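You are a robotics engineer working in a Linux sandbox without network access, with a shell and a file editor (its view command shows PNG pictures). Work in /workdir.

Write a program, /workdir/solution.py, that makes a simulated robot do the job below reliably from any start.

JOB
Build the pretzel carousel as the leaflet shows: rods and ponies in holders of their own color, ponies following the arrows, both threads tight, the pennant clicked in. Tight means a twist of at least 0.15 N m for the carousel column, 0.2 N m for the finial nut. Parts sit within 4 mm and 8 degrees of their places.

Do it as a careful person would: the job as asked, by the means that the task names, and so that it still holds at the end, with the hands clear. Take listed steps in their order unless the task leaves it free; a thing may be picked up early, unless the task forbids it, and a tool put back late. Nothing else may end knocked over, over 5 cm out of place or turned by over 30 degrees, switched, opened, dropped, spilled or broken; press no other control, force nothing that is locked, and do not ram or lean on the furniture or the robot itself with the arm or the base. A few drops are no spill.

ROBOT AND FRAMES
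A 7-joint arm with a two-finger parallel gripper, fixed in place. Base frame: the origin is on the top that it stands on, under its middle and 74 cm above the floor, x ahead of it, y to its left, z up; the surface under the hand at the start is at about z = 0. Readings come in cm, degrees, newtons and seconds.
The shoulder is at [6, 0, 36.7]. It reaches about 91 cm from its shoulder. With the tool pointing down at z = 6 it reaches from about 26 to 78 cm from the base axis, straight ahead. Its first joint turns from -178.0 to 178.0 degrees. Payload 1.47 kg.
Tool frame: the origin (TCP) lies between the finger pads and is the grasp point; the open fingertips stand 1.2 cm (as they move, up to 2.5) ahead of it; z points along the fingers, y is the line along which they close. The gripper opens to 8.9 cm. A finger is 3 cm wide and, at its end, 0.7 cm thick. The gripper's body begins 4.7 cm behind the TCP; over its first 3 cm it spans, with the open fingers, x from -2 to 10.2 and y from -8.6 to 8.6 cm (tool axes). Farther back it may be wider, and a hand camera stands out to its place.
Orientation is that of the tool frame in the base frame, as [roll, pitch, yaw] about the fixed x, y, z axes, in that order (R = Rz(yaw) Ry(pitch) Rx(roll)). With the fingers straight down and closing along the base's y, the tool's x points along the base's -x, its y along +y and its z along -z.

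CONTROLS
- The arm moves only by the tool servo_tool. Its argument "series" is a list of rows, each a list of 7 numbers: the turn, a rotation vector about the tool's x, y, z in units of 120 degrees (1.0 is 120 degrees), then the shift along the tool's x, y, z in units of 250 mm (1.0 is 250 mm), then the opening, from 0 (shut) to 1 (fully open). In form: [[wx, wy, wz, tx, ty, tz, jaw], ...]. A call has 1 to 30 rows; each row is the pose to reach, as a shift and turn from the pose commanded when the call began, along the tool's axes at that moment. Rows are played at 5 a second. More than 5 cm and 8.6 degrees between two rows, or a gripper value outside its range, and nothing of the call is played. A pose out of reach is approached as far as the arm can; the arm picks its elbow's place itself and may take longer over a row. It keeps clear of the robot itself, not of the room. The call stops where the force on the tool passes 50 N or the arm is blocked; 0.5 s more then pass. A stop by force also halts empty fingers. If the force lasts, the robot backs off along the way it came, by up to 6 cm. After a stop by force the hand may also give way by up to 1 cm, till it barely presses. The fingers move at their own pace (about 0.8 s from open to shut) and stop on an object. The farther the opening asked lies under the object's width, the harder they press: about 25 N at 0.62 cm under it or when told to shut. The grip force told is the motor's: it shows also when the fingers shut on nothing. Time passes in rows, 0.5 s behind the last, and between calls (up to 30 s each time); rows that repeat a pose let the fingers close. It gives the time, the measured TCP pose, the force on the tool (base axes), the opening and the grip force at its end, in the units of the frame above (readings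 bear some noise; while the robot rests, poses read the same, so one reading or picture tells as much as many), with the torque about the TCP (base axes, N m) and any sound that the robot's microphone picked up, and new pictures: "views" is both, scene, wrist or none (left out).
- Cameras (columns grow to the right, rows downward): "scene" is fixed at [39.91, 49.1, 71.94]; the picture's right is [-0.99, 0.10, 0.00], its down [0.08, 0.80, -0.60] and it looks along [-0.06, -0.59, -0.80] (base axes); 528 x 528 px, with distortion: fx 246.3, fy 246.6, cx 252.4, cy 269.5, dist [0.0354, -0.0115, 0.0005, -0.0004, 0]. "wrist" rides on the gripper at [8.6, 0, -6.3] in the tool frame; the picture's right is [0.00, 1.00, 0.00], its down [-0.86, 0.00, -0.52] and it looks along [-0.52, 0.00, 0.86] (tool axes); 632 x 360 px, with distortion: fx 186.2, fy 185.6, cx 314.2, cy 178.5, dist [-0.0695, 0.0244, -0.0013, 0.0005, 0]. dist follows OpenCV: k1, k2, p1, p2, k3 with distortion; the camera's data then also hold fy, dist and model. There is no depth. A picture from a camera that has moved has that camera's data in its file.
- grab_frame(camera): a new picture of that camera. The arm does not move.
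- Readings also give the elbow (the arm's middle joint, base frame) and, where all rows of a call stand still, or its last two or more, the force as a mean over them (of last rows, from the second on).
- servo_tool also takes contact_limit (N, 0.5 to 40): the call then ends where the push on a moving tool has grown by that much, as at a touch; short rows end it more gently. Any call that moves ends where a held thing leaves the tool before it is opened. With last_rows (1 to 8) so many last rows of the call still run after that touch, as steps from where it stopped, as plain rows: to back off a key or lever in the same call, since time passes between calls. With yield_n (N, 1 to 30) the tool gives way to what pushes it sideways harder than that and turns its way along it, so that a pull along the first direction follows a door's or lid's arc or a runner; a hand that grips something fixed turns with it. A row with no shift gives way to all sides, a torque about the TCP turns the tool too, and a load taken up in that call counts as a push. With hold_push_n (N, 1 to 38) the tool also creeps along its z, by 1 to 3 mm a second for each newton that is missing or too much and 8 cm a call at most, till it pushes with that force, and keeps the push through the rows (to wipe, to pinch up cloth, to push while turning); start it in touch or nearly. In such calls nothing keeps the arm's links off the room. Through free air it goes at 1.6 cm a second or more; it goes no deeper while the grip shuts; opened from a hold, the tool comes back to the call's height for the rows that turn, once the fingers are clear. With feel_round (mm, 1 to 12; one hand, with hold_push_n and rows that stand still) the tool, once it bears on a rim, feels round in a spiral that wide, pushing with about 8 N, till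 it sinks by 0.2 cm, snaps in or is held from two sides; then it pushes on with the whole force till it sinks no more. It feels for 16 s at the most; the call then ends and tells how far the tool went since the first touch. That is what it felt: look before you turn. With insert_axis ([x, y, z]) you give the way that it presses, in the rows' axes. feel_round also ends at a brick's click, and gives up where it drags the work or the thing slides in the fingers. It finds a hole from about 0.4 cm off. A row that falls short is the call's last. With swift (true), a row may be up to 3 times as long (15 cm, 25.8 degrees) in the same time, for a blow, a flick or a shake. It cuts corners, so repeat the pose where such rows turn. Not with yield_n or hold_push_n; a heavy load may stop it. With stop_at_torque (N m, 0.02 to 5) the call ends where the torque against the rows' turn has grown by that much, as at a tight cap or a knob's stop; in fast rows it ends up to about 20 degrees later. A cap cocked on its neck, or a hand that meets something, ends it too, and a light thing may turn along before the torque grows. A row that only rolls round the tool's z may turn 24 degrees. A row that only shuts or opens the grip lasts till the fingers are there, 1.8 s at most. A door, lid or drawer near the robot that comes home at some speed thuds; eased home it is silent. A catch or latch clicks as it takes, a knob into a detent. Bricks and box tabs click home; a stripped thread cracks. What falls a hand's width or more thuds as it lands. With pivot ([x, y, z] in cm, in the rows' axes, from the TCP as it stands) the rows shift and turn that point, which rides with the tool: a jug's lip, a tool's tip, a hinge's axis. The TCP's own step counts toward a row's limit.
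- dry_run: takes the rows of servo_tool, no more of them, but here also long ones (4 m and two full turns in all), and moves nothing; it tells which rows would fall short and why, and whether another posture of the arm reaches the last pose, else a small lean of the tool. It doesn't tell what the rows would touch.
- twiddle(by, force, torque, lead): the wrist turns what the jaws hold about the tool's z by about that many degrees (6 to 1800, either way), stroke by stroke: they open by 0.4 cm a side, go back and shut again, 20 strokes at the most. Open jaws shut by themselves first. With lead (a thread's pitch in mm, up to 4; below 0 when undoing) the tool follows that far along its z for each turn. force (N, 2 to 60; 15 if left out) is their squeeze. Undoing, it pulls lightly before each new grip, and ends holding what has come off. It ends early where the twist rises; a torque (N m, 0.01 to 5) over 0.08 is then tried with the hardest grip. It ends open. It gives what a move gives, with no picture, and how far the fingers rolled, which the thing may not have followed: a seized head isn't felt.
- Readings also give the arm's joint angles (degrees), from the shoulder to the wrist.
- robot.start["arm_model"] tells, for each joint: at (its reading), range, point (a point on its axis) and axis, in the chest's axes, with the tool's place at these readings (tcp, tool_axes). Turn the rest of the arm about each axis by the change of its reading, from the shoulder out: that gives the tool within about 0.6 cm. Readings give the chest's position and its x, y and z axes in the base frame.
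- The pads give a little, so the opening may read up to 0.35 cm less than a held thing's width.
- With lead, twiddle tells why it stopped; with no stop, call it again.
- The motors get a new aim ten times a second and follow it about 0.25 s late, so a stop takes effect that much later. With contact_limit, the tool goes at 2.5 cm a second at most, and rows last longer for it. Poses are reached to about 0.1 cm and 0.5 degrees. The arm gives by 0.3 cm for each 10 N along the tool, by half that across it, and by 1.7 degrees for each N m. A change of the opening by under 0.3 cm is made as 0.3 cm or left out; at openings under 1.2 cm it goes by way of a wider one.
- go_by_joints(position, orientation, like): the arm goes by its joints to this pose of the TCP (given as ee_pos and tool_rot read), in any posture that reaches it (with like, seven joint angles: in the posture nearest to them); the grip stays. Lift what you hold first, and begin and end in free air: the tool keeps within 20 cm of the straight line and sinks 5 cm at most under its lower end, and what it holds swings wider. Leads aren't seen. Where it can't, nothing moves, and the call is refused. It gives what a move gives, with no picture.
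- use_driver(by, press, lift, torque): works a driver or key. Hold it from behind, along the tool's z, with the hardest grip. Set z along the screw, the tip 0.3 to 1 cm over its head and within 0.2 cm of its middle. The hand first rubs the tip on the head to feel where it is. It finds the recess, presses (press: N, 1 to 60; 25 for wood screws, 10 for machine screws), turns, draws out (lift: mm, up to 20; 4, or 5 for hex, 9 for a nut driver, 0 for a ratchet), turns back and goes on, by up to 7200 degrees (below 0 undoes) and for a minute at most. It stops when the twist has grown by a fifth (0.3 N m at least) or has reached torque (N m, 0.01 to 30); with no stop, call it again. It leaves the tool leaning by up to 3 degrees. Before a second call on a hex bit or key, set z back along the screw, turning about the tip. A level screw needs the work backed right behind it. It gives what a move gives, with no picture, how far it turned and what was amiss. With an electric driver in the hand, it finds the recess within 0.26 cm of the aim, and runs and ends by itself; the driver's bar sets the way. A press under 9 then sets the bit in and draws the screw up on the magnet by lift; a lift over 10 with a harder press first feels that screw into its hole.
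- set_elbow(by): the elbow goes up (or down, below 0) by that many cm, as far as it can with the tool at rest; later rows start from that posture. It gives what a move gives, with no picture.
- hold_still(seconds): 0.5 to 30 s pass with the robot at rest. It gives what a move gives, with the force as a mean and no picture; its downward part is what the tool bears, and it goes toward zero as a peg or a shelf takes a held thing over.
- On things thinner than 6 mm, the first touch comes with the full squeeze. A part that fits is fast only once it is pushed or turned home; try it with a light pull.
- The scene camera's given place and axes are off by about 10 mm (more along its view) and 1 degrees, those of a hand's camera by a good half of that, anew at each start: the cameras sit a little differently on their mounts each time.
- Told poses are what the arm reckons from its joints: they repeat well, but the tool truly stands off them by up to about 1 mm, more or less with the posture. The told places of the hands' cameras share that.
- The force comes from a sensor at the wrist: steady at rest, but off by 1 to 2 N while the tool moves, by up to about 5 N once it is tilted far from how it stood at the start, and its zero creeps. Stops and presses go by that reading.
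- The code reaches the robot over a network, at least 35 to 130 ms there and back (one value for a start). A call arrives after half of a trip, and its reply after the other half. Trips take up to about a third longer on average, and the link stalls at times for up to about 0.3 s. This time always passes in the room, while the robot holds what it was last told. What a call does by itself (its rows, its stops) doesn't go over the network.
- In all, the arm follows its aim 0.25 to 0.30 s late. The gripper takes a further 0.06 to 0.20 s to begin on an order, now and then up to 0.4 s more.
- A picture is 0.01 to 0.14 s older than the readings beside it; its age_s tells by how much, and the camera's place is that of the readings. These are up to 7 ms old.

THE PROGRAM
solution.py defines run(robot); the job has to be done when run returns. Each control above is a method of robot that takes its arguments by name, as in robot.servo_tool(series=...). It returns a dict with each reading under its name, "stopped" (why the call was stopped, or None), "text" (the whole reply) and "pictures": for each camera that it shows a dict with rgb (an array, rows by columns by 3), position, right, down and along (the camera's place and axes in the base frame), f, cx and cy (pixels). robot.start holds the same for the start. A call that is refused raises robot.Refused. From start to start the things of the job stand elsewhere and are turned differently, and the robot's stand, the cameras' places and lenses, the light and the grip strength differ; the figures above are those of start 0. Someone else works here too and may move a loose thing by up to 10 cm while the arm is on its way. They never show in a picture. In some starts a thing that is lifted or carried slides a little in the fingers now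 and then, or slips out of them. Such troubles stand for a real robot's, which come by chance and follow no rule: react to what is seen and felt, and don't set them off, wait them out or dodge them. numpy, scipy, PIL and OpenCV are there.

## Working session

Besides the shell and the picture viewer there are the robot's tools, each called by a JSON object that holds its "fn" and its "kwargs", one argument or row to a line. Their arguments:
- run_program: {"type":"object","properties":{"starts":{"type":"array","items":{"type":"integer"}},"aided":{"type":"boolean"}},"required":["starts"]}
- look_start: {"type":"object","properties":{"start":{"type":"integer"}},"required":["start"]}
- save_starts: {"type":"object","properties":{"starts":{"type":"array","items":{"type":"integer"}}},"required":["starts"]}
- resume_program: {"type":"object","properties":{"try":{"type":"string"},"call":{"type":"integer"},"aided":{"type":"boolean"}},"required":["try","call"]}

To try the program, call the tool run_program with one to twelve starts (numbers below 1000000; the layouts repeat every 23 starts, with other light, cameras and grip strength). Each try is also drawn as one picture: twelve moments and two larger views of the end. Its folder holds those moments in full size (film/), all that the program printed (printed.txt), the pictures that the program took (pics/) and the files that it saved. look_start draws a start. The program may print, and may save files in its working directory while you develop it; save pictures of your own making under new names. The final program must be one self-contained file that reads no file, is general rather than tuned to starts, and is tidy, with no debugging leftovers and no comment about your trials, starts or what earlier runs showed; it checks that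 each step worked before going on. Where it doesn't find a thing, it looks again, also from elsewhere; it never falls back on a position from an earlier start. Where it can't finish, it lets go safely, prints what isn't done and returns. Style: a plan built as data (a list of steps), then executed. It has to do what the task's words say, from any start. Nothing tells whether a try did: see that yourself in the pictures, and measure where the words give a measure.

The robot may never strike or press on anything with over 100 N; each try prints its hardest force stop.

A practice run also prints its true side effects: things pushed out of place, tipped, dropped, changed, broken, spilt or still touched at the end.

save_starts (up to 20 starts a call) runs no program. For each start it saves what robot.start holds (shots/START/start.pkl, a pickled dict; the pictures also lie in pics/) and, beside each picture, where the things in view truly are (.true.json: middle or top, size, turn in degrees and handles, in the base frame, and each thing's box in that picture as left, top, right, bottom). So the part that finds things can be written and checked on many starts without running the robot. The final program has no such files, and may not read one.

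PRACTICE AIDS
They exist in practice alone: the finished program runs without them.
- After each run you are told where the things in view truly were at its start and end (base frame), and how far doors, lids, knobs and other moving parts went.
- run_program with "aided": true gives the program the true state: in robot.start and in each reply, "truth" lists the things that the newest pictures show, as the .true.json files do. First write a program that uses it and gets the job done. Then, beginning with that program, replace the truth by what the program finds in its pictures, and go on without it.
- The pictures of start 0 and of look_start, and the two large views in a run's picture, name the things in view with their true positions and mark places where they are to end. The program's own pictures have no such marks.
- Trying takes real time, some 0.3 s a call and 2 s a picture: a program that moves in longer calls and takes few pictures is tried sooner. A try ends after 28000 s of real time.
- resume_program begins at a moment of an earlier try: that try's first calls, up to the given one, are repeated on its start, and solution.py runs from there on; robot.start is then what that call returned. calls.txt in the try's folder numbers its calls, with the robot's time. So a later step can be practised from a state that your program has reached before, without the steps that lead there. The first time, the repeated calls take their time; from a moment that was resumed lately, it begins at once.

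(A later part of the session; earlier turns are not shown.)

```bash
cd /workdir && cat src/l_eyes* src/j_arm* src/k_mover* sol_drop.py devrun.py
```

```text
# ---------------------------------------------------------------- looking and finding

ON_THE_TABLE = (1, 1, 0, 0, 0, 5)
NEARLY_KNOWN = (0.4, 0.4, 0.1, 0, 0, 2)
IN_A_HOLDER = (0.25, 0.25, 0.05, 0.2, 0.2, 1.5)
IN_A_ROUND_HOLDER = (0.25, 0.25, 0.05, 0.2, 0.2, 10)
LEANING = (0.2, 0.2, 0.1, 3, 3, 3)
SPINNING = (0.1, 0.1, 0.05, 0, 0, 4)
ANY_WAY = (0.6, 0.6, 0.6, 15, 15, 15)
SLIDING = (0, 0, 0.3, 0, 0, 0)
SLIDING_AND_ROCKING = (0.02, 0.15, 0.3, 4, 0.5, 0)
SLIDING_AND_ROLLING = (0.15, 0.15, 0.4, 4, 5, 0)

# How a thing may have moved in the fingers, the likeliest first: drop, pitch, roll, the spread of the fit and a handicap.
SLIPS = dict.fromkeys((BASE, GUIDE, CANOPY, NUT), [(drop, 0, 0, SLIDING, 0.1 * bool(drop)) for drop in (0, 0.5, 1, -0.5)])
SLIPS[PONY] = [(drop, pitch, 0, SLIDING_AND_ROCKING, 0.1 * bool(drop or pitch))
               for drop, pitch in itertools.product((0, 0.5, -0.6), (0, 6, 12, 18))]
SLIPS[PONY] += [(drop, pitch, roll, SLIDING_AND_ROLLING, 0.18)
                for roll, drop, pitch in itertools.product((0, 12, -12, 25, -25, 38, -38), (0, 0.6, -0.9), (0, 10))]
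WIDE_SEARCH = (9, 7, 4, 2.5, 1.5)

# Rounds of a search: the sides to look from (none: all over the table), the distance and the lean of the camera,
# how many of the earlier views are kept, how far the search reaches and how convincing its result has to be.
SEARCH_ROUNDS = [((-120, 0, 120), 28, -5, 0, 20, 0.7), ((-60, 60, 180), 21, -15, 3, 30, 0.55),
                 ((), 38, 0, 0, 200, 0.7), ((-135, -45, 45, 135), 22, -15, 0, 15, 0.45)]
PONY_HEAD = [(1.3, 0, 4.9), (1.6, 0, 5.3), (2.0, 0, 5.0), (1.0, 0, 4.8)]
ARROW_BARBS = [(0.2, -0.32, 0), (0.2, 0.32, 0), (0.35, -0.25, 0), (0.35, 0.25, 0)]


class Eyes:
    """Takes pictures with the hand's camera and keeps the scene in step with them."""

    def __init__(self, mover):
        self.mover, self.arm, self.motion, self.scene = mover, mover.arm, mover.motion, mover.scene
        self.mount = np.eye(4)

    def look(self):
        return View(self.arm.picture(), self.mount, hand_blocks(self.arm.width).moved(self.arm.T), bulk(self.arm.guests))

    def views_of(self, target, distance, side=None, lean=-31):
        """A picture of a point from a free place near the wished one, in a list that is empty where there is none."""
        load = bulk(self.arm.guests).moved(inv(self.arm.T))
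        aims = [CAMERA_PLACE + distance * (CAMERA_LOOK + (0, aside, 0)) / math.hypot(1, aside) for aside in (0, 0.9, -0.9)]
        aims = aims[1:] if load.hides(CAMERA_PLACE, np.array(aims[:1]), 0.2)[0] else aims[:1]
        choices = list(itertools.product(range(0, 360, 20), (-60, -45, -31, -15, 0, 15), aims))
        goals = [hand_pose(target, s, t) @ frame(-aim) for s, t, aim in choices]
        options = [(0.5 * strain + abs(t - lean) / 15 + norm(q - self.arm.joints) / 80
                    + (0 if side is None else abs(wrap(s - side)) / 15), goal, q)
                   for (s, t, _), goal, postures in zip(choices, goals, self.motion.postures(goals))
                   for strain, q in postures]
        hiders = STAND + bulk(thing for thing in self.scene.others() if thing.shape is LEAFLET)
        places = ((goal, q) for _, goal, q in sorted(options, key=first) if not hiders.hides(apply(goal, CAMERA_PLACE), target[None])[0])
        return [self.look()] if self.mover.go_to_any(places) else []

    def survey(self, columns, rows, distance):
        """Pictures that together cover the table."""
        shoulder = self.motion.kin.shoulder * (1, 1, 0)
        spots = [apply(self.scene.table.T, (x, y, 0)) - shoulder for x in columns for y in rows]
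        spots = [shoulder + d * np.clip(norm(d), 28, 68) / norm(d) for d in spots]
        views = []
        while spots:
            spots.sort(key=lambda spot: -norm(spot - self.arm.T[:3, 3]))
            views += self.views_of(spots.pop(), distance)
        return views

    def chart(self, views):
        return Chart(self.scene.table, views, STAND + bulk(t for t in self.scene.others() if t.shape is LEAFLET))

    def taken(self, thing):
        return cylinder(11, 0, 8) + bulk(self.scene.others(thing.family()))

    def find(self, thing, chart):
        """Puts a thing where the chart's views show it best; tells how convincing that is, from 0 to 1."""
        results, rest = [], thing.rest
        for score, pose in chart.search(thing, rest, self.taken(thing)):
            fit = Fit(thing.put(pose), self.scene, ON_THE_TABLE)
            adjust([fit], chart.views, WIDE_SEARCH)
            results.append((score * fit.match, min(score, 1.15 * fit.match), thing.T))
        _, conviction, pose = max(results, key=first)
        thing.put(pose, rest=rest)
        return conviction

    def sees(self, thing, views, spread, least=0.42, focus=None):
        """Fits a thing to the views; tells whether it is there, or gives None where too little of it would show."""
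        before, fit = thing.local, Fit(thing, self.scene, spread, focus=focus)
        adjust([fit], views, (6, 4, 2.5, 1.5))
        there = bool(fit.match > least)
        if thing.colour:
            there &= bool(agreement(*thing.painted(thing.shape.spots)[0], views, fit.hiders) > 0.2)
        thing.local = shifted(thing.local, (before - thing.local)[2, 3] * UP) if there and fit.count >= 12 else before
        return there if fit.count >= 12 else None

    def track(self, thing, views, focus=None):
        """Keeps a thing's pose in step with the views."""
        spread = (IN_A_ROUND_HOLDER if thing.seat.turns is ROUND else IN_A_HOLDER) if thing.host else NEARLY_KNOWN
        if self.sees(thing, views, spread, focus=focus) is False:
            raise Missing(thing)

    def track_in_hand(self, thing, views):
        """Notes how the held thing has slid in the fingers, and how a pony has turned. Slim things show too little."""
        start, waist = thing.T, frame((0, 0, 3.3))
        about = frame((start @ waist)[:3, 3], rot("z", heading(self.arm.T[:3, 1]) - 90))
        results = [(0.35, start)]
        for drop, pitch, roll, spread, handicap in SLIPS.get(thing.shape, ()):
            turned = start @ waist @ frame(R=rot("y", -pitch) @ rot("x", roll)) @ inv(waist)
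            thing.local = inv(self.arm.T) @ shifted(turned, -drop * UP)
            fit = Fit(thing, self.scene, spread, about)
            adjust([fit], views, (4, 2.5, 1.5))
            results.append((fit.match - handicap - (fit.count < 12), thing.T))
            if max(results, key=first)[0] > 0.85 - handicap:
                break
        T = max(results, key=first)[1]
        slid = ((start - T) @ waist)[2, 3]
        thing.local = inv(self.arm.T) @ shifted(T, slid * (abs(slid) < 0.35) * UP)

    def hole_offset(self, seat, views):
        """How far the hole in a seat's guide stands to the side of the seat."""
        if not seat.guide:
            return np.zeros(3)
        self.sees(seat.guide, views, SPINNING)
        return min(apply(seat.guide.T, GUIDE_HOLES) - seat_pose(seat)[:3, 3], key=norm) * (1, 1, 0)

    def conviction(self, thing, views, spread):
        """Fits a thing to the views; tells how well its outline and its colours then agree with them, from 0 to 1."""
        fit = Fit(thing, self.scene, spread)
        adjust([fit], views, (6, 4, 3, 2, 1.5))
        colours = [agreement(colour, P, views, fit.hiders) for colour, P in thing.painted(thing.shape.body + thing.marks)]
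        return fit.match * fit.count / (fit.count + 15) * min(1, 0.3 + np.mean(colours))

    def guesses(self, thing, views, seats, spot, reach):
        """Poses that a thing may have within reach of a spot, each with the spread of its fit and a weight."""
        last, shape, chart = thing.T, thing.shape, self.chart(views)
        for seat in seats:
            turns = seat.turns if len(seat.turns) < 3 else range(0, 360 // len(shape.turns), 20)
            yield from ((seat_pose(seat, turn), LEANING, 1.1) for turn in turns)
        for rest in shape.rests:
            for _, pose in chart.search(thing.put(last), rest, self.taken(thing), spot, reach):
                yield pose, ON_THE_TABLE, 1.1
        yield last, ON_THE_TABLE if shape in CARRIERS else ANY_WAY, 1.0
        if shape not in CARRIERS:
            places = chart.places[::2, ::2].reshape(-1, 3)
            places = places[np.linalg.norm((places - spot)[:, :2], axis=1) < reach]
            hiders = STAND + bulk(other for other in self.scene.others([thing]) if other.shape not in CARRIERS)
            for pose in tumbled_poses(thing, views, hiders, np.concatenate([places + z * UP for z in np.arange(0.5, 10)])):
                yield pose, ANY_WAY, 1.0

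    def likeliest(self, thing, views, seats, spot, reach):
        """The most convincing pose of a thing, with its conviction."""
        with in_thought([thing]):
            return max(((weight * self.conviction(thing.put(pose), views, spread), thing.T)
                        for pose, spread, weight in self.guesses(thing, views, seats, spot, reach)), key=first)

    def locate(self, thing, seats):
        """Looks for a thing that may have moved, going on from the likeliest place so far till it is convincing."""
        seats = self.scene.vacant([seat for seat in (*seats, *thing.berths) if seat], thing)
        if thing.held:
            thing.put(shifted(thing.T, -lowest(thing.T, thing.shape.balls) * UP), rest=thing.rest)
        spot, views, best = apply(thing.T, thing.shape.balls[:, :3]).mean(axis=0), [], (0, None)
        for sides, distance, lean, kept, reach, enough in SEARCH_ROUNDS:
            views = views[:kept]
            for side in heading(spot - self.motion.kin.shoulder) + np.array(sides):
                views += self.views_of(spot, distance + 6 * (thing.shape in CARRIERS), side, lean)
            views += [] if sides else self.survey((-45, -15, 15, 45), (-18, 18), distance)
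            found = self.likeliest(thing, views, seats, spot, reach) if len(views) > 1 else (0, None)
            best = max(best, found, key=first)
            if best[0] > enough:
                return thing.lay(best[1], seats)
            if best[0] > 0.3 or (found[0] and not sides):
                spot = apply((best if sides else found)[1], thing.shape.balls[:, :3]).mean(axis=0)
        raise Missing(thing)

    def take_stock(self, kit):
        """Finds every thing of the kit, looking again from other places while one is missing."""
        self.arm.slide(shifted(self.arm.T, max(0, TALLEST + 8 - self.arm.T[2, 3]) * UP))
        views = []
        for columns, rows, distance in (((-33, 0, 33), (-15, 15), 46), ((-45, -15, 15, 45), (-25, 0, 25), 50)):
            views += self.survey(columns, rows, distance)
            self.scene.table, self.scene.things, missing = Table(views), [], []
            chart = self.chart(views)
            self.find(kit.base, chart)
            self.mount = adjust([Fit(kit.base, self.scene, ON_THE_TABLE)], views, WIDE_SEARCH, self.mount)
            chart = self.chart(views)
            for thing in kit.loose:
                if self.find(thing, chart) < 0.5:
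                    missing.append(thing)
                    continue
                self.scene.things += thing.family()
                chart = self.chart(views) if thing is kit.leaflet else chart
            if not missing:
                break
        if set(missing) - {kit.peg_block}:
            raise Trouble("not found: " + ", ".join(map(str, missing)))
        self.scene.explored = True
        return views

    def study(self, kit, views):
        """Looks closely at the holders, so as to settle the camera's mount, all colours and all directions."""
        shoulder, close = self.motion.kin.shoulder, []
        for turn in (0, 40):
            wishes = [(kit.base, (0, 0, BASE_TOP), 26, heading(kit.base.T[:3, 3] - shoulder) + s, -10) for s in (-120, -40, 40, 120)]
            wishes += [(kit.tray, (0, 0, 4), 27, yaw_of(kit.tray.T) + s, 10) for s in (-90, 90)]
            wishes += [(kit.rack, (0, 11.8, 4), 20, yaw_of(kit.rack.T) + 90, 0)]
            for thing, point, distance, side, lean in wishes:
                close += self.views_of(apply(thing.T, point), distance, side + turn, lean)
            self.mount = adjust([Fit(thing, self.scene, ON_THE_TABLE) for thing in (kit.base, kit.guide, kit.canopy)],
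                                views + close, (4, 2.5, 1.5, 1.5), self.mount)
            adjust([Fit(thing, self.scene, ON_THE_TABLE) for thing in self.scene.things if not thing.host], views + close)
            if self.read_colours(kit, views + close) & self.read_directions(kit, close):
                return
        raise Trouble("the colours or directions of the parts can't be made out")

    def read_colours(self, kit, views):
        """Names the colours of parts and holders; tells whether there is a holder for each part."""
        def colour_of(thing, P, colours):
            hiders = STAND + bulk(self.scene.others([thing]))
            return max(colours, key=lambda colour: agreement(colour, apply(thing.T, P), views, hiders))

        for part, colours in [(rod, ROD_COLOURS) for rod in kit.rods] + [(pony, PONY_COLOURS) for pony in kit.ponies]:
            part.colour = colour_of(part, part.shape.spots[0][1], colours)
        rims = [(apply(T, CUP_RIM), ROD_COLOURS) for T in CUPS] + [(apply(T, SLOT_RIM), PONY_COLOURS) for T in SLOTS]
        kit.base.marks = [(colour_of(kit.base, P, colours), P) for P, colours in rims]
        return sorted(part.colour for part in kit.rods + kit.ponies) == sorted(colour for colour, _ in kit.base.marks)

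    def read_directions(self, kit, views):
        """Makes out which way the arrows, the ponies and the pennant point; tells whether all of it was plain."""
        half_turn = flat(0, 0, 180)
        lightness = [tones_at(np.concatenate([apply(kit.base.T @ T @ turn, ARROW_BARBS) for T in ARROWS]), views, STAND)[:, 2]
                     for turn in (np.eye(4), half_turn)]
        margins = [np.mean(lightness[0]) - np.mean(lightness[1])]
        kit.ride = 0 if margins[0] > 0 else 180
        for pony in kit.ponies:
            hiders = STAND + bulk(self.scene.others([pony]))
            ahead, behind = (agreement(pony.colour, apply(T, PONY_HEAD), views, hiders) for T in (pony.T, pony.T @ half_turn))
            pony.local = pony.local if ahead > behind else pony.local @ half_turn
            margins.append(ahead - behind)
        pennant = kit.pennant
        hiders = STAND + bulk(self.scene.others([pennant, kit.rack]))
        flags = {yaw: agreement("green", apply(seat_pose(pennant.seat, yaw) @ PENNANT_SAG, pennant.shape.spots[0][1]), views, hiders)
                 for yaw in range(0, 360, 10)}
        yaw = max(flags, key=flags.get)
        pennant.local = pennant.seat.pose @ flat(0, 0, yaw) @ PENNANT_SAG
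        return min(np.abs(margins)) > 0.08


# ---------------------------------------------------------------- the arm

class Arm:
    """The robot's controls in terms of frames, with the latest readings. It is the host of what it holds."""

    def __init__(self, robot):
        self.robot, self.reading, self.guests, self.clicks, self.arrived = robot, robot.start, [], 0, True
        self.asked, self.asked_width = self.T, min(robot.start["gripper_width"], FULL_OPENING)

    @property
    def T(self):
        return frame(self.reading["ee_pos"], Rotation.from_euler("xyz", self.reading["tool_rot"], degrees=True).as_matrix())

    @property
    def joints(self):
        return np.array(self.reading["joint angles"], float)

    @property
    def width(self):
        return self.reading["gripper_width"]

    @property
    def force(self):
        return np.array(self.reading["contact_force"], float)

    def call(self, control, asked=None, **arguments):
        """Uses a control; 'asked' is the pose that it leaves commanded, where that is known."""
        try:
            self.reading = getattr(self.robot, control)(**arguments)
        except self.robot.Refused as refusal:
            raise Trouble(f"{control} was refused: {refusal}") from refusal
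        there = asked is not None and norm((asked - self.T)[:3, 3]) < 0.4 and turn_between(asked, self.T) < 2
        self.arrived = there and not self.reading["stopped"]
        self.asked = asked if self.arrived else self.T
        self.clicks += any(line.startswith("heard") and ("snap" in line or "click" in line)
                           for line in self.reading["text"].splitlines())
        return self.reading

    def play(self, rows, **options):
        """Plays rows of a shift (cm) and a turn (degrees) in the tool's frame; tells whether it got to their end."""
        series = [[*map(float, np.r_[row[3:] / 120, row[:3] / 25]), self.asked_width / FULL_OPENING] for row in rows]
        self.call("servo_tool", self.asked @ twist(rows[-1]), series=series, views="none", **options)
        return self.arrived

    def slide(self, goal, step=3.0, turn=6.0, **options):
        """Moves the tool straight to the goal; tells whether it got there without a stop."""
        for _ in range(6):
            way = untwist(inv(self.asked) @ goal)
            n = max(1, math.ceil(norm(way[:3]) / step), math.ceil(norm(way[3:]) / turn))
            rows = [way * k / n for k in range(1, min(n, 29) + 1)]
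            if not self.play(rows + rows[-1:], **options):
                break
            if n <= 29:
                return True
        return False

    def roll(self, angle):
        """Turns the last joint by an angle, the long way round if need be."""
        self.play(np.linspace(np.zeros(6), (0, 0, 0, 0, 0, angle), 2 + int(abs(angle) / 13)))

    def set_jaws(self, width):
        self.asked_width = min(max(width, 0.0), FULL_OPENING)
        self.play([np.zeros(6)])

    def swing(self, goal, posture):
        self.call("go_by_joints", goal, position=goal[:3, 3].tolist(), like=posture.tolist(),
                  orientation=Rotation.from_matrix(goal[:3, :3]).as_euler("xyz", degrees=True).tolist())

    def picture(self, camera="wrist"):
        return self.robot.grab_frame(camera=camera)["pictures"][camera]


# ---------------------------------------------------------------- travel

CRUISE = 15.0


def lowest(T, balls):
    return (apply(T, balls[:, :3])[:, 2] - balls[:, 3]).min()


class Mover:
    """Takes the hand and its load through free air, over all loose things where it can."""

    def __init__(self, arm, motion, scene):
        self.arm, self.motion, self.scene = arm, motion, scene

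    def riders(self):
        loads = [moved_balls(load.local, load.shape.balls) for load in self.arm.guests]
        return np.concatenate([hand_balls(round(self.arm.width, 1))] + loads)

    def fits(self, posture):
        return self.motion.spare(posture, padded(self.riders(), TRAVEL_MARGIN), self.scene.obstacles()) > 0.3

    def go(self, goal, posture):
        """Tells whether there was a way."""
        here, riders, blocks = self.arm.joints, self.riders(), self.scene.obstacles()
        floor = box(-200, 200, -200, 200, -1, min(CRUISE, lowest(self.arm.T, riders), lowest(goal, riders)) - TRAVEL_MARGIN)
        route = self.motion.route(here, posture, riders, blocks + floor) or self.motion.route(here, posture, riders, blocks)
        if route is None:
            return False
        stops = [q for a, b in zip([here] + route, route) for q in self.motion.legs(a, b)]
        for q in stops[:-1]:
            self.swing(q)
        self.swing(posture, goal)
        return True

    def go_to_any(self, places):
        """Goes to the first of the places (tool pose, posture) that is free and has a way; tells whether one had."""
        return any(self.go(*place) for place in itertools.islice((place for place in places if self.fits(place[1])), 4))

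    def swing(self, posture, goal=None, halvings=3):
        """Goes to a posture by the joints; where the robot refuses that, in two halves."""
        try:
            self.arm.swing(self.motion.kin.forward(posture)[0] if goal is None else goal, posture)
        except Trouble:
            if not halvings:
                raise
            self.swing((self.arm.joints + posture) / 2, None, halvings - 1)
            self.swing(posture, goal, halvings - 1)
        if self.arm.reading["stopped"]:
            raise Trouble(f"the arm was stopped on its way: {self.arm.reading['stopped']}")


import sys; sys.path.insert(0,'/workdir')
import devrun
def run(robot): devrun.main(robot,drops={'pony':.8},skip=('column','rod guide','rod','canopy','finial nut','pennant','look_over'))
# development: runs lib's job with logging of calls and fits
import sys; sys.path.insert(0,'/workdir')
import lib, dev, pickle, numpy as np, builtins, traceback, time, resource
from lib import *
SH={k:v for k,v in vars(lib).items() if isinstance(v,Shape)}
class Pk(pickle.Pickler):
    def persistent_id(s,o):
        if isinstance(o,Shape): return [k for k,v in SH.items() if v is o][0]
        if isinstance(o,dev.Spy): return 'robot'
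def save(o,path): Pk(open(path,'wb')).dump(o)
def load(path,robot=None):
    class Up(pickle.Unpickler):
        def persistent_load(s,k): return robot if k=='robot' else SH[k]
    return Up(open(path,'rb')).load()
def room(t):
    x,y=t.half; far=-np.sign(inv(t.T)[1,3]); b=STAND+box(-x,x,far*y,far*(y+80),-10,TALLEST,t.T)
    for s in(-1,1): b+=box(s*(x-2),s*(x+80),-200,200,-10,200,t.T)
    return b
def err(t,T,truth):
    c=[x for x in (truth or []) if x['name'].split()[-1]==t.name.split()[-1] and (not t.colour or t.colour in x['name'])]
    if not c: return ''
    b=t.shape.balls; mid=apply(T,((b[:,:3]-b[:,3:]).min(0)+(b[:,:3]+b[:,3:]).max(0))/2*(0,0,1)); x=min(c,key=lambda x:norm(mid-x['centre']))
    return '| at %s err %s tilt %s'%(x['centre'],np.round(mid-x['centre'],2),x['tilt'])
def main(robot,resume=None,drops=None,skip=()):
    pickle.dump(dict(robot.start),open('start.pkl','wb'))
    r=dev.Spy(robot); P=dev.P; t0=time.time()
    def pr(*a):
        P('##',*a,'[%.0fs]'%(time.time()-t0)); builtins.print(*a)
    lib.print=pr
    adj=lib.adjust
    def adjust(fits,views,*a,**k):
        B=[f.thing.T for f in fits]; out=adj(fits,views,*a,**k)
        if len(fits)==1 and getattr(r,'busy',0):
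            f=fits[0]; t=f.thing; D=inv(f.about)@t.T@inv(B[0])@f.about; e=''
            c=[x for x in (r.truth or []) if x['name'].split()[-1]==t.name.split()[-1]]
            if c:
                mid=apply(t.T,(t.shape.balls[:,:3].min(0)+t.shape.balls[:,:3].max(0))/2*(0,0,1)); x=min(c,key=lambda x:norm(mid-x['centre']))
                e='| err %s z0 %.1f/%.1f tilt %s'%(np.round(mid-x['centre'],2)[:2],t.T[2,3],x['foot_top_z'][0],x['tilt'])
                if t.shape in(BASE,GUIDE,PONY): e+=' dyaw %.1f'%wrap(yaw_of(t.T)-x['yaw'],60)
            P('   fit',t,'HELD' if t.held else '','n%d m%.2f'%(f.count,f.match),np.round(D[:3,3],2),np.round(Rotation.from_matrix(D[:3,:3]).as_rotvec(degrees=True),1),e)
        return out
    lib.adjust=adjust
    prep=Job.prepare
    def prepare(s):
        if resume:
            j=load(resume,r); s.__dict__.update(j.__dict__); s.arm.reading=robot.start; r.calls=int(resume.split('job')[-1].split('.')[0])
            s.scene.table.room=room(s.scene.table)
        else: prep(s)
        r.busy=1; r.job=s; pr('prepared')
    Job.prepare=prepare
    co=Job.carry_out
    def carry_out(s,step):
        save(s,'job%04d.pkl'%r.calls); return co(s,step)
    Job.carry_out=carry_out
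    lik=Eyes.likeliest
    def likeliest(s,thing,views,seats,spot,reach):
        r.busy=0; save((s,thing,seats,spot,reach,[v.n for v in views]),'loc%04d.pkl'%r.calls); out=lik(s,thing,views,seats,spot,reach); r.busy=1
        P('   locate',thing,len(views),'conv %.2f'%out[0],'tilt %.0f'%np.degrees(np.arccos(np.clip(out[1][2,2],-1,1))),err(thing,out[1],r.truth)); return out
    Eyes.likeliest=likeliest
    if drops:
        rng=np.random.default_rng(int(abs(robot.start['pictures']['scene']['position'][0])*1000)); wd=Hands.withdraw; sw=Mover.swing; cd=Hands.come_down; plan={}
        def let(a,t):
            plan[id(t)]=None; P('## DROP',t,np.round(t.T[:3,3],1)); w=a.asked_width; a.set_jaws(a.width+1.0); a.play([np.zeros(6)]*2); a.set_jaws(w)
        def mode(a):
            t=next(iter(a.guests),None)
            if t and id(t) not in plan: plan[id(t)]=rng.choice(['lift','way','down'],p=drops.get('p',(.3,.5,.2))) if rng.random()<drops.get(t.name,0) else None
            return t,plan.get(id(t))
        def withdraw(h):
            t,m=mode(h.arm)
            if m=='lift' and h.way_back: h.arm.slide(frame(h.arm.T[:3,3]+rng.uniform(.1,1)*(h.way_back[-1]-h.arm.T[:3,3]),h.arm.T[:3,:3]),1.2); let(h.arm,t)
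            wd(h)
        def swing(m,posture,goal=None,halvings=3):
            t,k=mode(m.arm)
            if k=='way' and halvings==3 and (goal is not None or rng.random()<.5):
                plan[id(t)]=None; sw(m,m.arm.joints+rng.uniform(.1,1)*(posture-m.arm.joints)); let(m.arm,t); raise Trouble('the held thing left the tool')
            sw(m,posture,goal,halvings)
        def come_down(h,stance,aim):
            g=cd(h,stance,aim); t,m=mode(h.arm)
            if m=='down': h.arm.slide(frame(h.arm.T[:3,3]+rng.uniform(0,.8)*(h.way_back[-1]-h.arm.T[:3,3]),h.arm.T[:3,:3]),1.2); h.way_back.pop(0); let(h.arm,t); raise Trouble('the held thing left the tool')
            return g
        Hands.withdraw=withdraw; Mover.swing=swing; Hands.come_down=come_down
    if skip:
        mp=lib.make_plan; lib.make_plan=lambda *a:[s for s in mp(*a) if s.thing.name not in skip and s.skill not in skip]
    if resume: Job.__init__=lambda s,robot:None
    call=Arm.call
    def call2(s,control,asked=None,**k):
        out=call(s,control,asked,**k)
        if asked is not None and not out['stopped']: r.errs.append((control,len(k.get('series',[])),untwist(inv(asked)@s.T),(s.T-asked)[:3,3]))
        return out
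    Arm.call=call2; r.errs=[]
    look=Eyes.look
    def look2(s):
        v=look(s); v.n=r.n-1
        rd=s.arm.reading; s.arm.reading={k:x for k,x in rd.items() if k not in('pictures','truth')}
        save(s,'s%03d.pkl'%(r.n-1)); s.arm.reading=rd; return v
    Eyes.look=look2
    try: lib.run(r)
    except Exception: P(traceback.format_exc()); raise
    finally: pickle.dump(r.errs,open('errs.pkl','wb')); P('## end real %.0fs cpu %.0fs mem %d'%(time.time()-t0,time.process_time(),resource.getrusage(0).ru_maxrss/1024))
```

```bash
cd /workdir && cat t_plan.py t_job.py dv.py ed.py ep.py x_grip.py; ls runs | tail -20; ls runs/038* | head; cat src/d_body.py
```

```text
import sys; sys.path.insert(0,'/workdir')
from dv import *
import os
def offline(d):
    """scene from the six survey pictures of a run folder"""
    st=pickle.load(open(d+'/start.pkl','rb')); f=d+'/stock.pkl'
    V=[pview(p) for p in sorted(glob.glob(d+'/p0*.pkl'))[:6]]
    class R: start=st
    scene=Scene(Table(V)); eyes=Eyes(Mover(Arm(R),Motion(st),scene)); kit=Kit()
    if os.path.exists(f):
        S,m=pickle.load(open(f,'rb'))
        for v in V: v.T=v.told@m
        for t,(T,rest) in zip(kit.loose,S): t.put(T,rest=rest); scene.things+=t.family()
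        scene.explored=True
    else:
        eyes.arm.slide=lambda *a:0; eyes.survey=lambda *a:V
        eyes.take_stock(kit); pickle.dump(([(t.T,t.rest) for t in kit.loose],eyes.mount),open(f,'wb'))
    eyes.read_colours(kit,V)
    tp=[t for t in true_things(full_truth(int(d.split('start')[1]))) if t.shape is PONY][0]
    for p in kit.ponies:
        if turn_between(p.T,tp.T)>90: p.local=p.local@flat(0,0,180)
    kit.pennant.local=kit.pennant.seat.pose@flat(0,0,180)@PENNANT_SAG
    return kit,scene,eyes
def lean(T): return np.degrees(np.arcsin(-T[2,0]))
if __name__=='__main__':
  for a in sys.argv[1:]:
    d=rdir(*a.split(':'))[0]; kit,scene,eyes=offline(d); pl=Planner(eyes.motion,scene); sh=eyes.motion.kin.shoulder
    out=[]; t0=time.time(); plan=[s for s in make_plan(kit,sh) if s.seat]; r0=norm((kit.base.T[:3,3]-sh)[:2])
    eyes.motion.caution=1.3; site=pl.better_site(kit.base,plan); t1=time.time()-t0
    if site: out.append('SITE moved %.0f'%norm((seat_pose(site)-kit.base.T)[:3,3])); kit.base.settle(site,site.turns[0])
    for s in plan:
        eyes.motion.caution=1; m=pl.next_move(s.thing,s.seat); b=''
        if not m: eyes.motion.caution=.5; m=pl.next_move(s.thing,s.seat); b='B'
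        if not m or m.cost>4.5 or b: out.append(s.thing.name[-3:]+(' --' if not m else ' %s%.1f%s'%(b,m.cost,'' if m.seat is s.seat else '*')))
        s.thing.settle(s.seat,s.seat.turns[0])
    print(a,'r%.0f>%.0f %.0fs'%(r0,norm((kit.base.T[:3,3]-sh)[:2]),t1),'|'.join(out),flush=True)
import sys; sys.path.insert(0,'/workdir')
import devrun, collections
from lib import *
def lean(T): return np.degrees(np.arcsin(-T[2,0]))
def why(pl,thing,seat,grips):
    S=Stances(pl,thing,grips,seat); C=collections.defaultdict(collections.Counter)
    for k,(g,T) in enumerate(S.ways):
        key=(g.width,round(lean(T@g.pose)))
        if not S.postures[k]: C[key]['ik']+=1; continue
        tool=T@g.pose
        if not np.isfinite(S.crampedness(g,T)):
            f=S.blocks.gap(moved_balls(tool,np.r_[finger_balls(g.opening),finger_balls(g.width)])); p=S.blocks.gap(moved_balls(tool,palm_balls(g.opening)))
            C[key]['fing' if f<0.1 else 'palm' if p<0.4 else 'own/spin']+=1; continue
        if C[key]['OK']>1: continue
        while np.isfinite(S.cost[k]) and not S.work_out(k): pass
        if k in S.paths: C[key]['OK']+=1; C[key]['c']=round(S.cost[k],1); continue
        own=thing.shape.blocks.moved(T).gap(moved_balls(tool,hand_balls(g.opening)))
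        C[key]['ownfinger' if own<0.05 else 'path']+=1
    return ' '.join('%s%s'%(k,{a:b for a,b in v.items() if b}) for k,v in C.items()).replace("'",'').replace('np.float64','')
if __name__=='__main__':
    job=devrun.load(sys.argv[1]); s=job.next_step(); t=s.thing; pl=job.planner
    print(t,t.T[:3,3],seat_pose(s.seat)[:3,3],'q',job.arm.joints)
    print('  pick',why(pl,t,None,t.grips()))
    print('  seat',why(pl,t,s.seat,suited(t.shape.rests["upright"].grips,s.seat)))
import sys; sys.path.insert(0,'/workdir')
import pickle,glob,time
from lib import *
import geo
np.set_printoptions(precision=2,suppress=True,linewidth=170)
def rpy(r): return Rotation.from_euler('xyz',r,degrees=True).as_matrix()
def pview(path,mount=np.eye(4)):
    p=pickle.load(open(path,'rb')); v=View(p,mount,hand_blocks(p['w']).moved(frame(p['ee_pos'],rpy(p['tool_rot'])))); v.pic=p; return v
def rdir(run,st=''): return sorted(glob.glob(f'/workdir/runs/{run}_start{st or "*"}'))
def true_things(truth):
    out=[]
    for t in truth:
        n=t['name']; c=np.array(t['centre']); z0=t['foot_top_z'][0]
        sh={'base':BASE,'guide':GUIDE,'rod':ROD,'pony':PONY,'canopy':CANOPY,'column':COLUMN,'nut':NUT}.get(n.split()[-1])
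        if sh is None: continue
        th=Thing(n,sh,n.split()[0] if sh in(ROD,PONY) else None)
        if sh is COLUMN and t['tilt']>45: th.put(flat(c[0],c[1],t['yaw'])@flat(-8.54,0)@sh.rests['lying'].pose)
        else: th.put(flat(c[0],c[1],t['yaw'],z0))
        out.append(th)
    return out
def overlay(things,v,size=400,hiders=Blocks(),pad=8,label=''):
    P,uv,n=seen_outline(things,v,hiders)
    if not len(uv): return np.zeros((size,size,3),np.uint8)
    m=(uv.min(0)+uv.max(0))/2; h=np.ptp(uv,axis=0).max()/2+pad; k=size/2/h
    M=np.array([[k,0,size/2-k*m[0]],[0,k,size/2-k*m[1]]])
    im=cv2.warpAffine(v.rgb.astype(np.uint8)[:,:,::-1],M,(size,size),flags=cv2.INTER_CUBIC)
    for q in uv: cv2.circle(im,tuple(np.round((M@[*q,1])*16).astype(int)),14,(0,0,255),-1,cv2.LINE_AA,4)
    cv2.putText(im,label,(3,14),0,.5,(0,255,255))
    return im
def sheet(ims,c=4):
    ims=list(ims)
    while len(ims)%c: ims.append(ims[0]*0)
    cv2.imwrite('/workdir/v/a.png',np.vstack([np.hstack(ims[i:i+c]) for i in range(0,len(ims),c)]))
def true_holders(th):
    rods=[t for t in th if t.shape is ROD]; pk=np.mean([t.T[:3,3] for t in rods if t.colour=='pink'],0); wh=np.mean([t.T[:3,3] for t in rods if t.colour=='white'],0)
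    c=(pk+wh)/2+(wh-pk)/11.4*(-1.9); rack=Thing('rack',RACK).put(flat(c[0],c[1],heading(pk-wh)-90))
    po=[t for t in th if t.shape is PONY]; c=np.mean([t.T[:3,3] for t in po],0); tray=Thing('tray',TRAY).put(flat(c[0],c[1],yaw_of(po[0].T)))
    return rack,tray
def full_truth(st):
    T=geo.truth(st%23); o={}
    for t in T: o[(t['name'],tuple(np.round(t['centre'],0)))]=t
    return list(o.values())
def sub(path, a, b, n=1):
    path='/workdir/src/'+path if not path.startswith('/') else path
    s=open(path).read(); assert a in s,(path,a); open(path,'w').write(s.replace(a,b,n))
def between(path, a, b, new):
    path='/workdir/src/'+path
    s=open(path).read(); i=s.index(a); j=s.index(b,i) if b else len(s); open(path,'w').write(s[:i]+new+s[j:])
import sys,re,glob
# ep.py run:start [from to] : drops, locates, shuts, troubles
d=sorted(glob.glob('/workdir/runs/%s_start%s'%tuple(sys.argv[1].split(':'))))[0]
a,b=(int(x) for x in sys.argv[2:4]) if len(sys.argv)>3 else (0,1e9)
L=open(d+'/log.txt').read().split('\n'); n=0; w=9; prev=''; fit=''; pic=''; last=''
def sq(l): return re.sub(' +',' ',l).replace(', ',',').replace('[ ','[').strip()
for i,l in enumerate(L):
    m=re.match(r'(\d+) ',l)
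    if m: n=int(m[1])
    out=None
    if ' pic ' in l: pic=l.split()[-1]
    if l.startswith('   fit'): fit=sq(l)
    m=re.search(r' w ([\d.]+) ',l)
    if m:
        w2=float(m[1])
        if 'n1 d0.00' in l and w2<w-.5 and 'c4' in prev.replace("{'contact_limit': ",'c'): out='  shut %.1f>%.1f at %s %s'%(w,w2,*[sq(x) for x in re.findall(r'\[.*?\]',l)[:2]])
        w=w2; prev=l
    if l.startswith('   locate'):
        m=re.match(r'\s+locate (.*?) (\d+) conv (.*?) tilt (\d+)(?: \| at (\[.*?\]) err \[(.*?)\] tilt (\d+))?',l)
        out='  loc %s n%s %s t%s'%m.groups()[:4]+(' true %s t%s e%.1f'%(sq(m[5]),m[7],sum(float(x)**2 for x in m[6].split())**.5) if m[5] else ''); out=out.replace(' pony','')
    if l.startswith('##') and 'make room' not in l:
        out=sq(re.sub(r'\[\d+s\]','',l[3:])).split(': ',1)[-1][:60]+('  DONE' if 'done:' in l else '')
        if 'not where' in l and L[i-1].startswith('   fit'): out+=' < '+pic+' '+' '.join(re.findall(r'n\d+ m[\d.]+',fit))
    if out and a<=n<=b and out!=last: print(n,out); last=out
import sys; sys.path.insert(0,'/workdir')
import lib, dev, numpy as np, traceback
from lib import *
V={'A':(1.9,0),'K':(0.7,0),'M':(0.9,9)}
def rolled(grips,a):
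    c=frame((0,0,3.4)); return [g._replace(pose=c@frame(R=rot('y',a))@inv(c)@g.pose) for g in grips]
def main(robot):
    r=dev.Spy(robot); P=dev.P
    job=Job(r); job.eyes.take_stock(job.kit); kit=job.kit
    job.eyes.study(kit,[]) 
    arm,hands=job.arm,job.hands
    rng=np.random.default_rng(int(abs(robot.start['pictures']['scene']['position'][0])*1000))
    alive=list(kit.ponies); res=[]
    def truth(t):
        job.eyes.look(); c=[x for x in r.truth if x['name']==str(t)]
        mid=apply(t.T,(0,0,3))
        if not c: return None
        x=min(c,key=lambda x:norm(mid-x['centre'])); return 'p%d'%(r.n-1),np.round((x['centre']-mid)@t.T[:3,:3],1).tolist(),x['tilt'],round(wrap(x['yaw']-yaw_of(t.T),180))
    for k,v in enumerate(sum((list(rng.permutation(list(V))) for _ in range(4)),[])):
        if not alive: break
        t=alive[k%len(alive)]
        grips=rolled(pinches((0,0,V[v][0]),5.3,(90,270),(15,22)),V[v][1])
        try:
            m=job.planner.hold(t,grips,near=arm.joints)
            if not m: continue
            seat=t.seat; loc=t.local
            hands.take(t,m.grip,m.stances[0]); top=arm.asked; side=rot('z',heading(top[:3,3])+90)@(7,0,0)
            w0=arm.width; t0=truth(t)
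            for ph in rng.permutation(['still','slow','fast']):
                tt=arm.reading['time']
                while arm.reading['time']-tt<28 and hands.holds():
                    if ph=='still': arm.call('hold_still',arm.asked,seconds=10)
                    else:
                        for g in (shifted(top,side),shifted(top,-side),top):
                            if hands.holds(): arm.slide(g,0.4 if ph=='slow' else 3.5)
                dt=round(arm.reading['time']-tt)
                if not hands.holds(): P('##R',v,ph,'DROP',dt); raise Trouble('drop')
                t1=truth(t); ev=abs(arm.width-w0)>0.06 or bool(t0 and t1 and (abs(t0[2]-t1[2])>1 or norm(np.subtract(t0[1],t1[1]))>0.25))
                P('##R',v,ph,'ev' if ev else 'ok',dt,w0,arm.width,t0,t1); t0,w0=t1,arm.width
            job.eyes.sees(kit.tray,[job.eyes.look()],NEARLY_KNOWN)
            s=seat._replace(turns=(min((0,180),key=lambda a:turn_between(seat.pose@flat(0,0,a),loc)),))
            m2=job.planner.hold(t,[m.grip._replace(pose=inv(t.local))],s,arm.joints)
            if not m2: raise Trouble('no way back')
            hands.let_go(t,s,hands.lower(t,s,m2.stances[0]))
        except Trouble as e:
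            P('##',v,e); alive.remove(t); arm.set_jaws(m.grip.opening); hands.withdraw()
            if t.held: t.put(loc,seat.host,'upright',seat)
034_start3
034_start4
034_start5
035_start16
035_start2
035_start3
035_start4
035_start5
036_start0
036_start12
036_start19
036_start2
036_start4
036_start5
037_start106
037_start110
038_start14
038_start7
038_start8
038_start9
runs/038_start14:
calls.txt
errs.pkl
film
film.png
job0030.pkl
job0055.pkl
job0074.pkl
job0114.pkl
job0133.pkl
# ---------------------------------------------------------------- the robot's body

FULL_OPENING = 8.9
CAMERA_PLACE = np.array([8.6, 0.0, -6.3])
CAMERA_LOOK = np.array([-0.5155, 0.0, 0.8569])

# Tubes round the links with all joints at zero: link, one end, other end, radius.
ARM_TUBES = [(0, (6, -1.5, 37), (6, 0, 28), 5.6),
             (1, (6, 8.5, 37), (6, 8.5, 49), 5.2), (1, (6, 8.5, 49), (6, -1.5, 49), 5.2),
             (2, (6, 0, 55), (11.3, 0, 66), 5.0), (2, (11.3, 3, 66), (11.3, -3, 66), 5.0),
             (3, (11.3, -6.5, 66), (3.5, -6.5, 75), 4.6), (3, (3.5, -6.5, 75), (3.5, 2.5, 75), 4.8),
             (4, (3.5, 0, 81), (3.5, 1, 88), 4.8), (4, (3.5, 1, 88), (3.5, 4, 100.3), 4.2),
             (5, (3.5, -1, 100.3), (-4.1, 0, 99), 4.4), (5, (-4.1, 0, 100), (-4.1, 0, 108), 4.2)]

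# The robot's stand: plate, pedestal, the arm's foot and the camera pole.
STAND = (box(-14.2, 14.2, -13.4, 22.0, 7.0, 10.1) + cylinder(11.0, 0, 8) + cylinder(6.4, 10, 12, flat(6, 0))
         + cylinder(5.2, 12, 26, flat(6, 0)) + box(-5, 2, -3.5, 3.5, 10, 18) + cylinder(4.0, 10, 200, flat(-10, 19)))


def tip_reach(width):
    """How far the fingertips stand ahead of the TCP at this opening."""
    return math.sqrt(5.5 ** 2 - (width / 2 - 0.9) ** 2) - 2.99


def string(a, b, radius, pitch):
    """Balls from a to b."""
    a, b = np.asarray(a, float), np.asarray(b, float)
    P = np.linspace(a, b, max(2, math.ceil(norm(b - a) / pitch) + 1))
    return np.c_[P, np.full(len(P), radius)]


def moved_balls(T, balls):
    return np.c_[apply(T, balls[:, :3]), balls[:, 3]]


def knuckle(width):
    """Where a finger is hinged, and the elbow of the link that carries it (y, z in the tool frame)."""
    hinge = np.array([width / 2 + 2.6, tip_reach(width) - 6.1])
    root = np.array([3.5, -9.1])
    along = (hinge - root) / 5.5
    return hinge, root + 4.5 * along + 2.15 * np.array([along[1], -along[0]]), root


@functools.lru_cache(maxsize=None)
def finger_balls(width):
    tip, inner = tip_reach(width), width / 2
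    balls = [string((x, inner + 0.35, tip - 0.35), (x, inner + 0.35, tip - 3.6), 0.35, 0.6)
             for x in (-1.15, -0.4, 0.4, 1.15)]
    balls += [string((x, inner + 0.85, tip - 1.5), (x, inner + 1.1, tip - 3.8), 0.55, 0.7) for x in (-0.6, 0.6)]
    balls = np.concatenate(balls)
    return np.r_[balls, balls * (1, -1, 1, 1)]


@functools.lru_cache(maxsize=None)
def palm_balls(width):
    """The gripper without its finger pads, with the camera."""
    hinge, elbow, root = knuckle(width)
    balls = [string((0, *hinge), (0, *elbow), 0.85, 0.9), string((0, *elbow), (0, *root), 0.85, 0.9)]
    for x in (-0.65, 0.65):
        balls += [string((x, width / 2 + 1.3, hinge[1] + 1.8), (x, *hinge), 0.8, 0.9),
                  string((x, width / 2 + 1.1, hinge[1] + 1.5), (x, 2.0, -7.0), 0.7, 1.0)]
    balls += [string((x, 0.5, -5.6), (x, 4.3, -5.6), 0.95, 1.0) for x in (-1.35, 0, 1.35)]
    balls += [string((x, 0.8, z), (x, y, z), r, 1.6) for side in (-1, 1)
              for x, y, z, r in ((0.9 * side, 3.7, -7.4, 1.7), (1.0 * side, 3.2, -10, 2.2), (1.0 * side, 2.2, -13, 2.8))]
    balls += [string((-4.4, y, -9.3), (-4.4, y, -11.5), 1.5, 1.1) for y in (0.7, 2.0)]
    balls = np.concatenate(balls)
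    camera = np.r_[[[9.5, 0, -8.2, 2.5]], string((8, 0, -9.6), (3.5, 0, -13.2), 1.0, 1.2)]
    return np.r_[balls, balls * (1, -1, 1, 1), camera]


def hand_blocks(width):
    """What of the gripper stands in its own camera's picture (tool frame)."""
    tip = tip_reach(width)
    hinge, elbow, _ = knuckle(width)
    blocks = box(-2.4, 2.4, -5.4, 5.4, -15, -4.6)
    for s in (-1, 1):
        blocks += box(-1.5, 1.5, s * width / 2, s * (width / 2 + 0.8), tip - 1.2, tip)
        blocks += box(-1.5, 1.5, s * width / 2, s * (width / 2 + 1.5), tip - 4.0, tip - 0.9)
        blocks += box(-1.5, 1.5, s * min(width / 2, 1.2), s * (elbow[0] + 0.8), -9, hinge[1] + 1.4)
        blocks += box(-1.5, 1.5, s * width / 2, s * (hinge[0] + 0.4), hinge[1], tip - 3.6)
    return blocks


ARM_BALLS = np.concatenate([string(a, b, r, 3.5) for _, a, b, r in ARM_TUBES])
ARM_LINKS = np.concatenate([[link] * len(string(a, b, r, 3.5)) for link, a, b, r in ARM_TUBES])


def arm_centres(links):
    """Centres of the balls round the arm, given the link motions of one posture or of many."""
    L = links[..., ARM_LINKS, :, :]
    return (L[..., :3, :3] @ ARM_BALLS[:, :3, None])[..., 0] + L[..., :3, 3]
```

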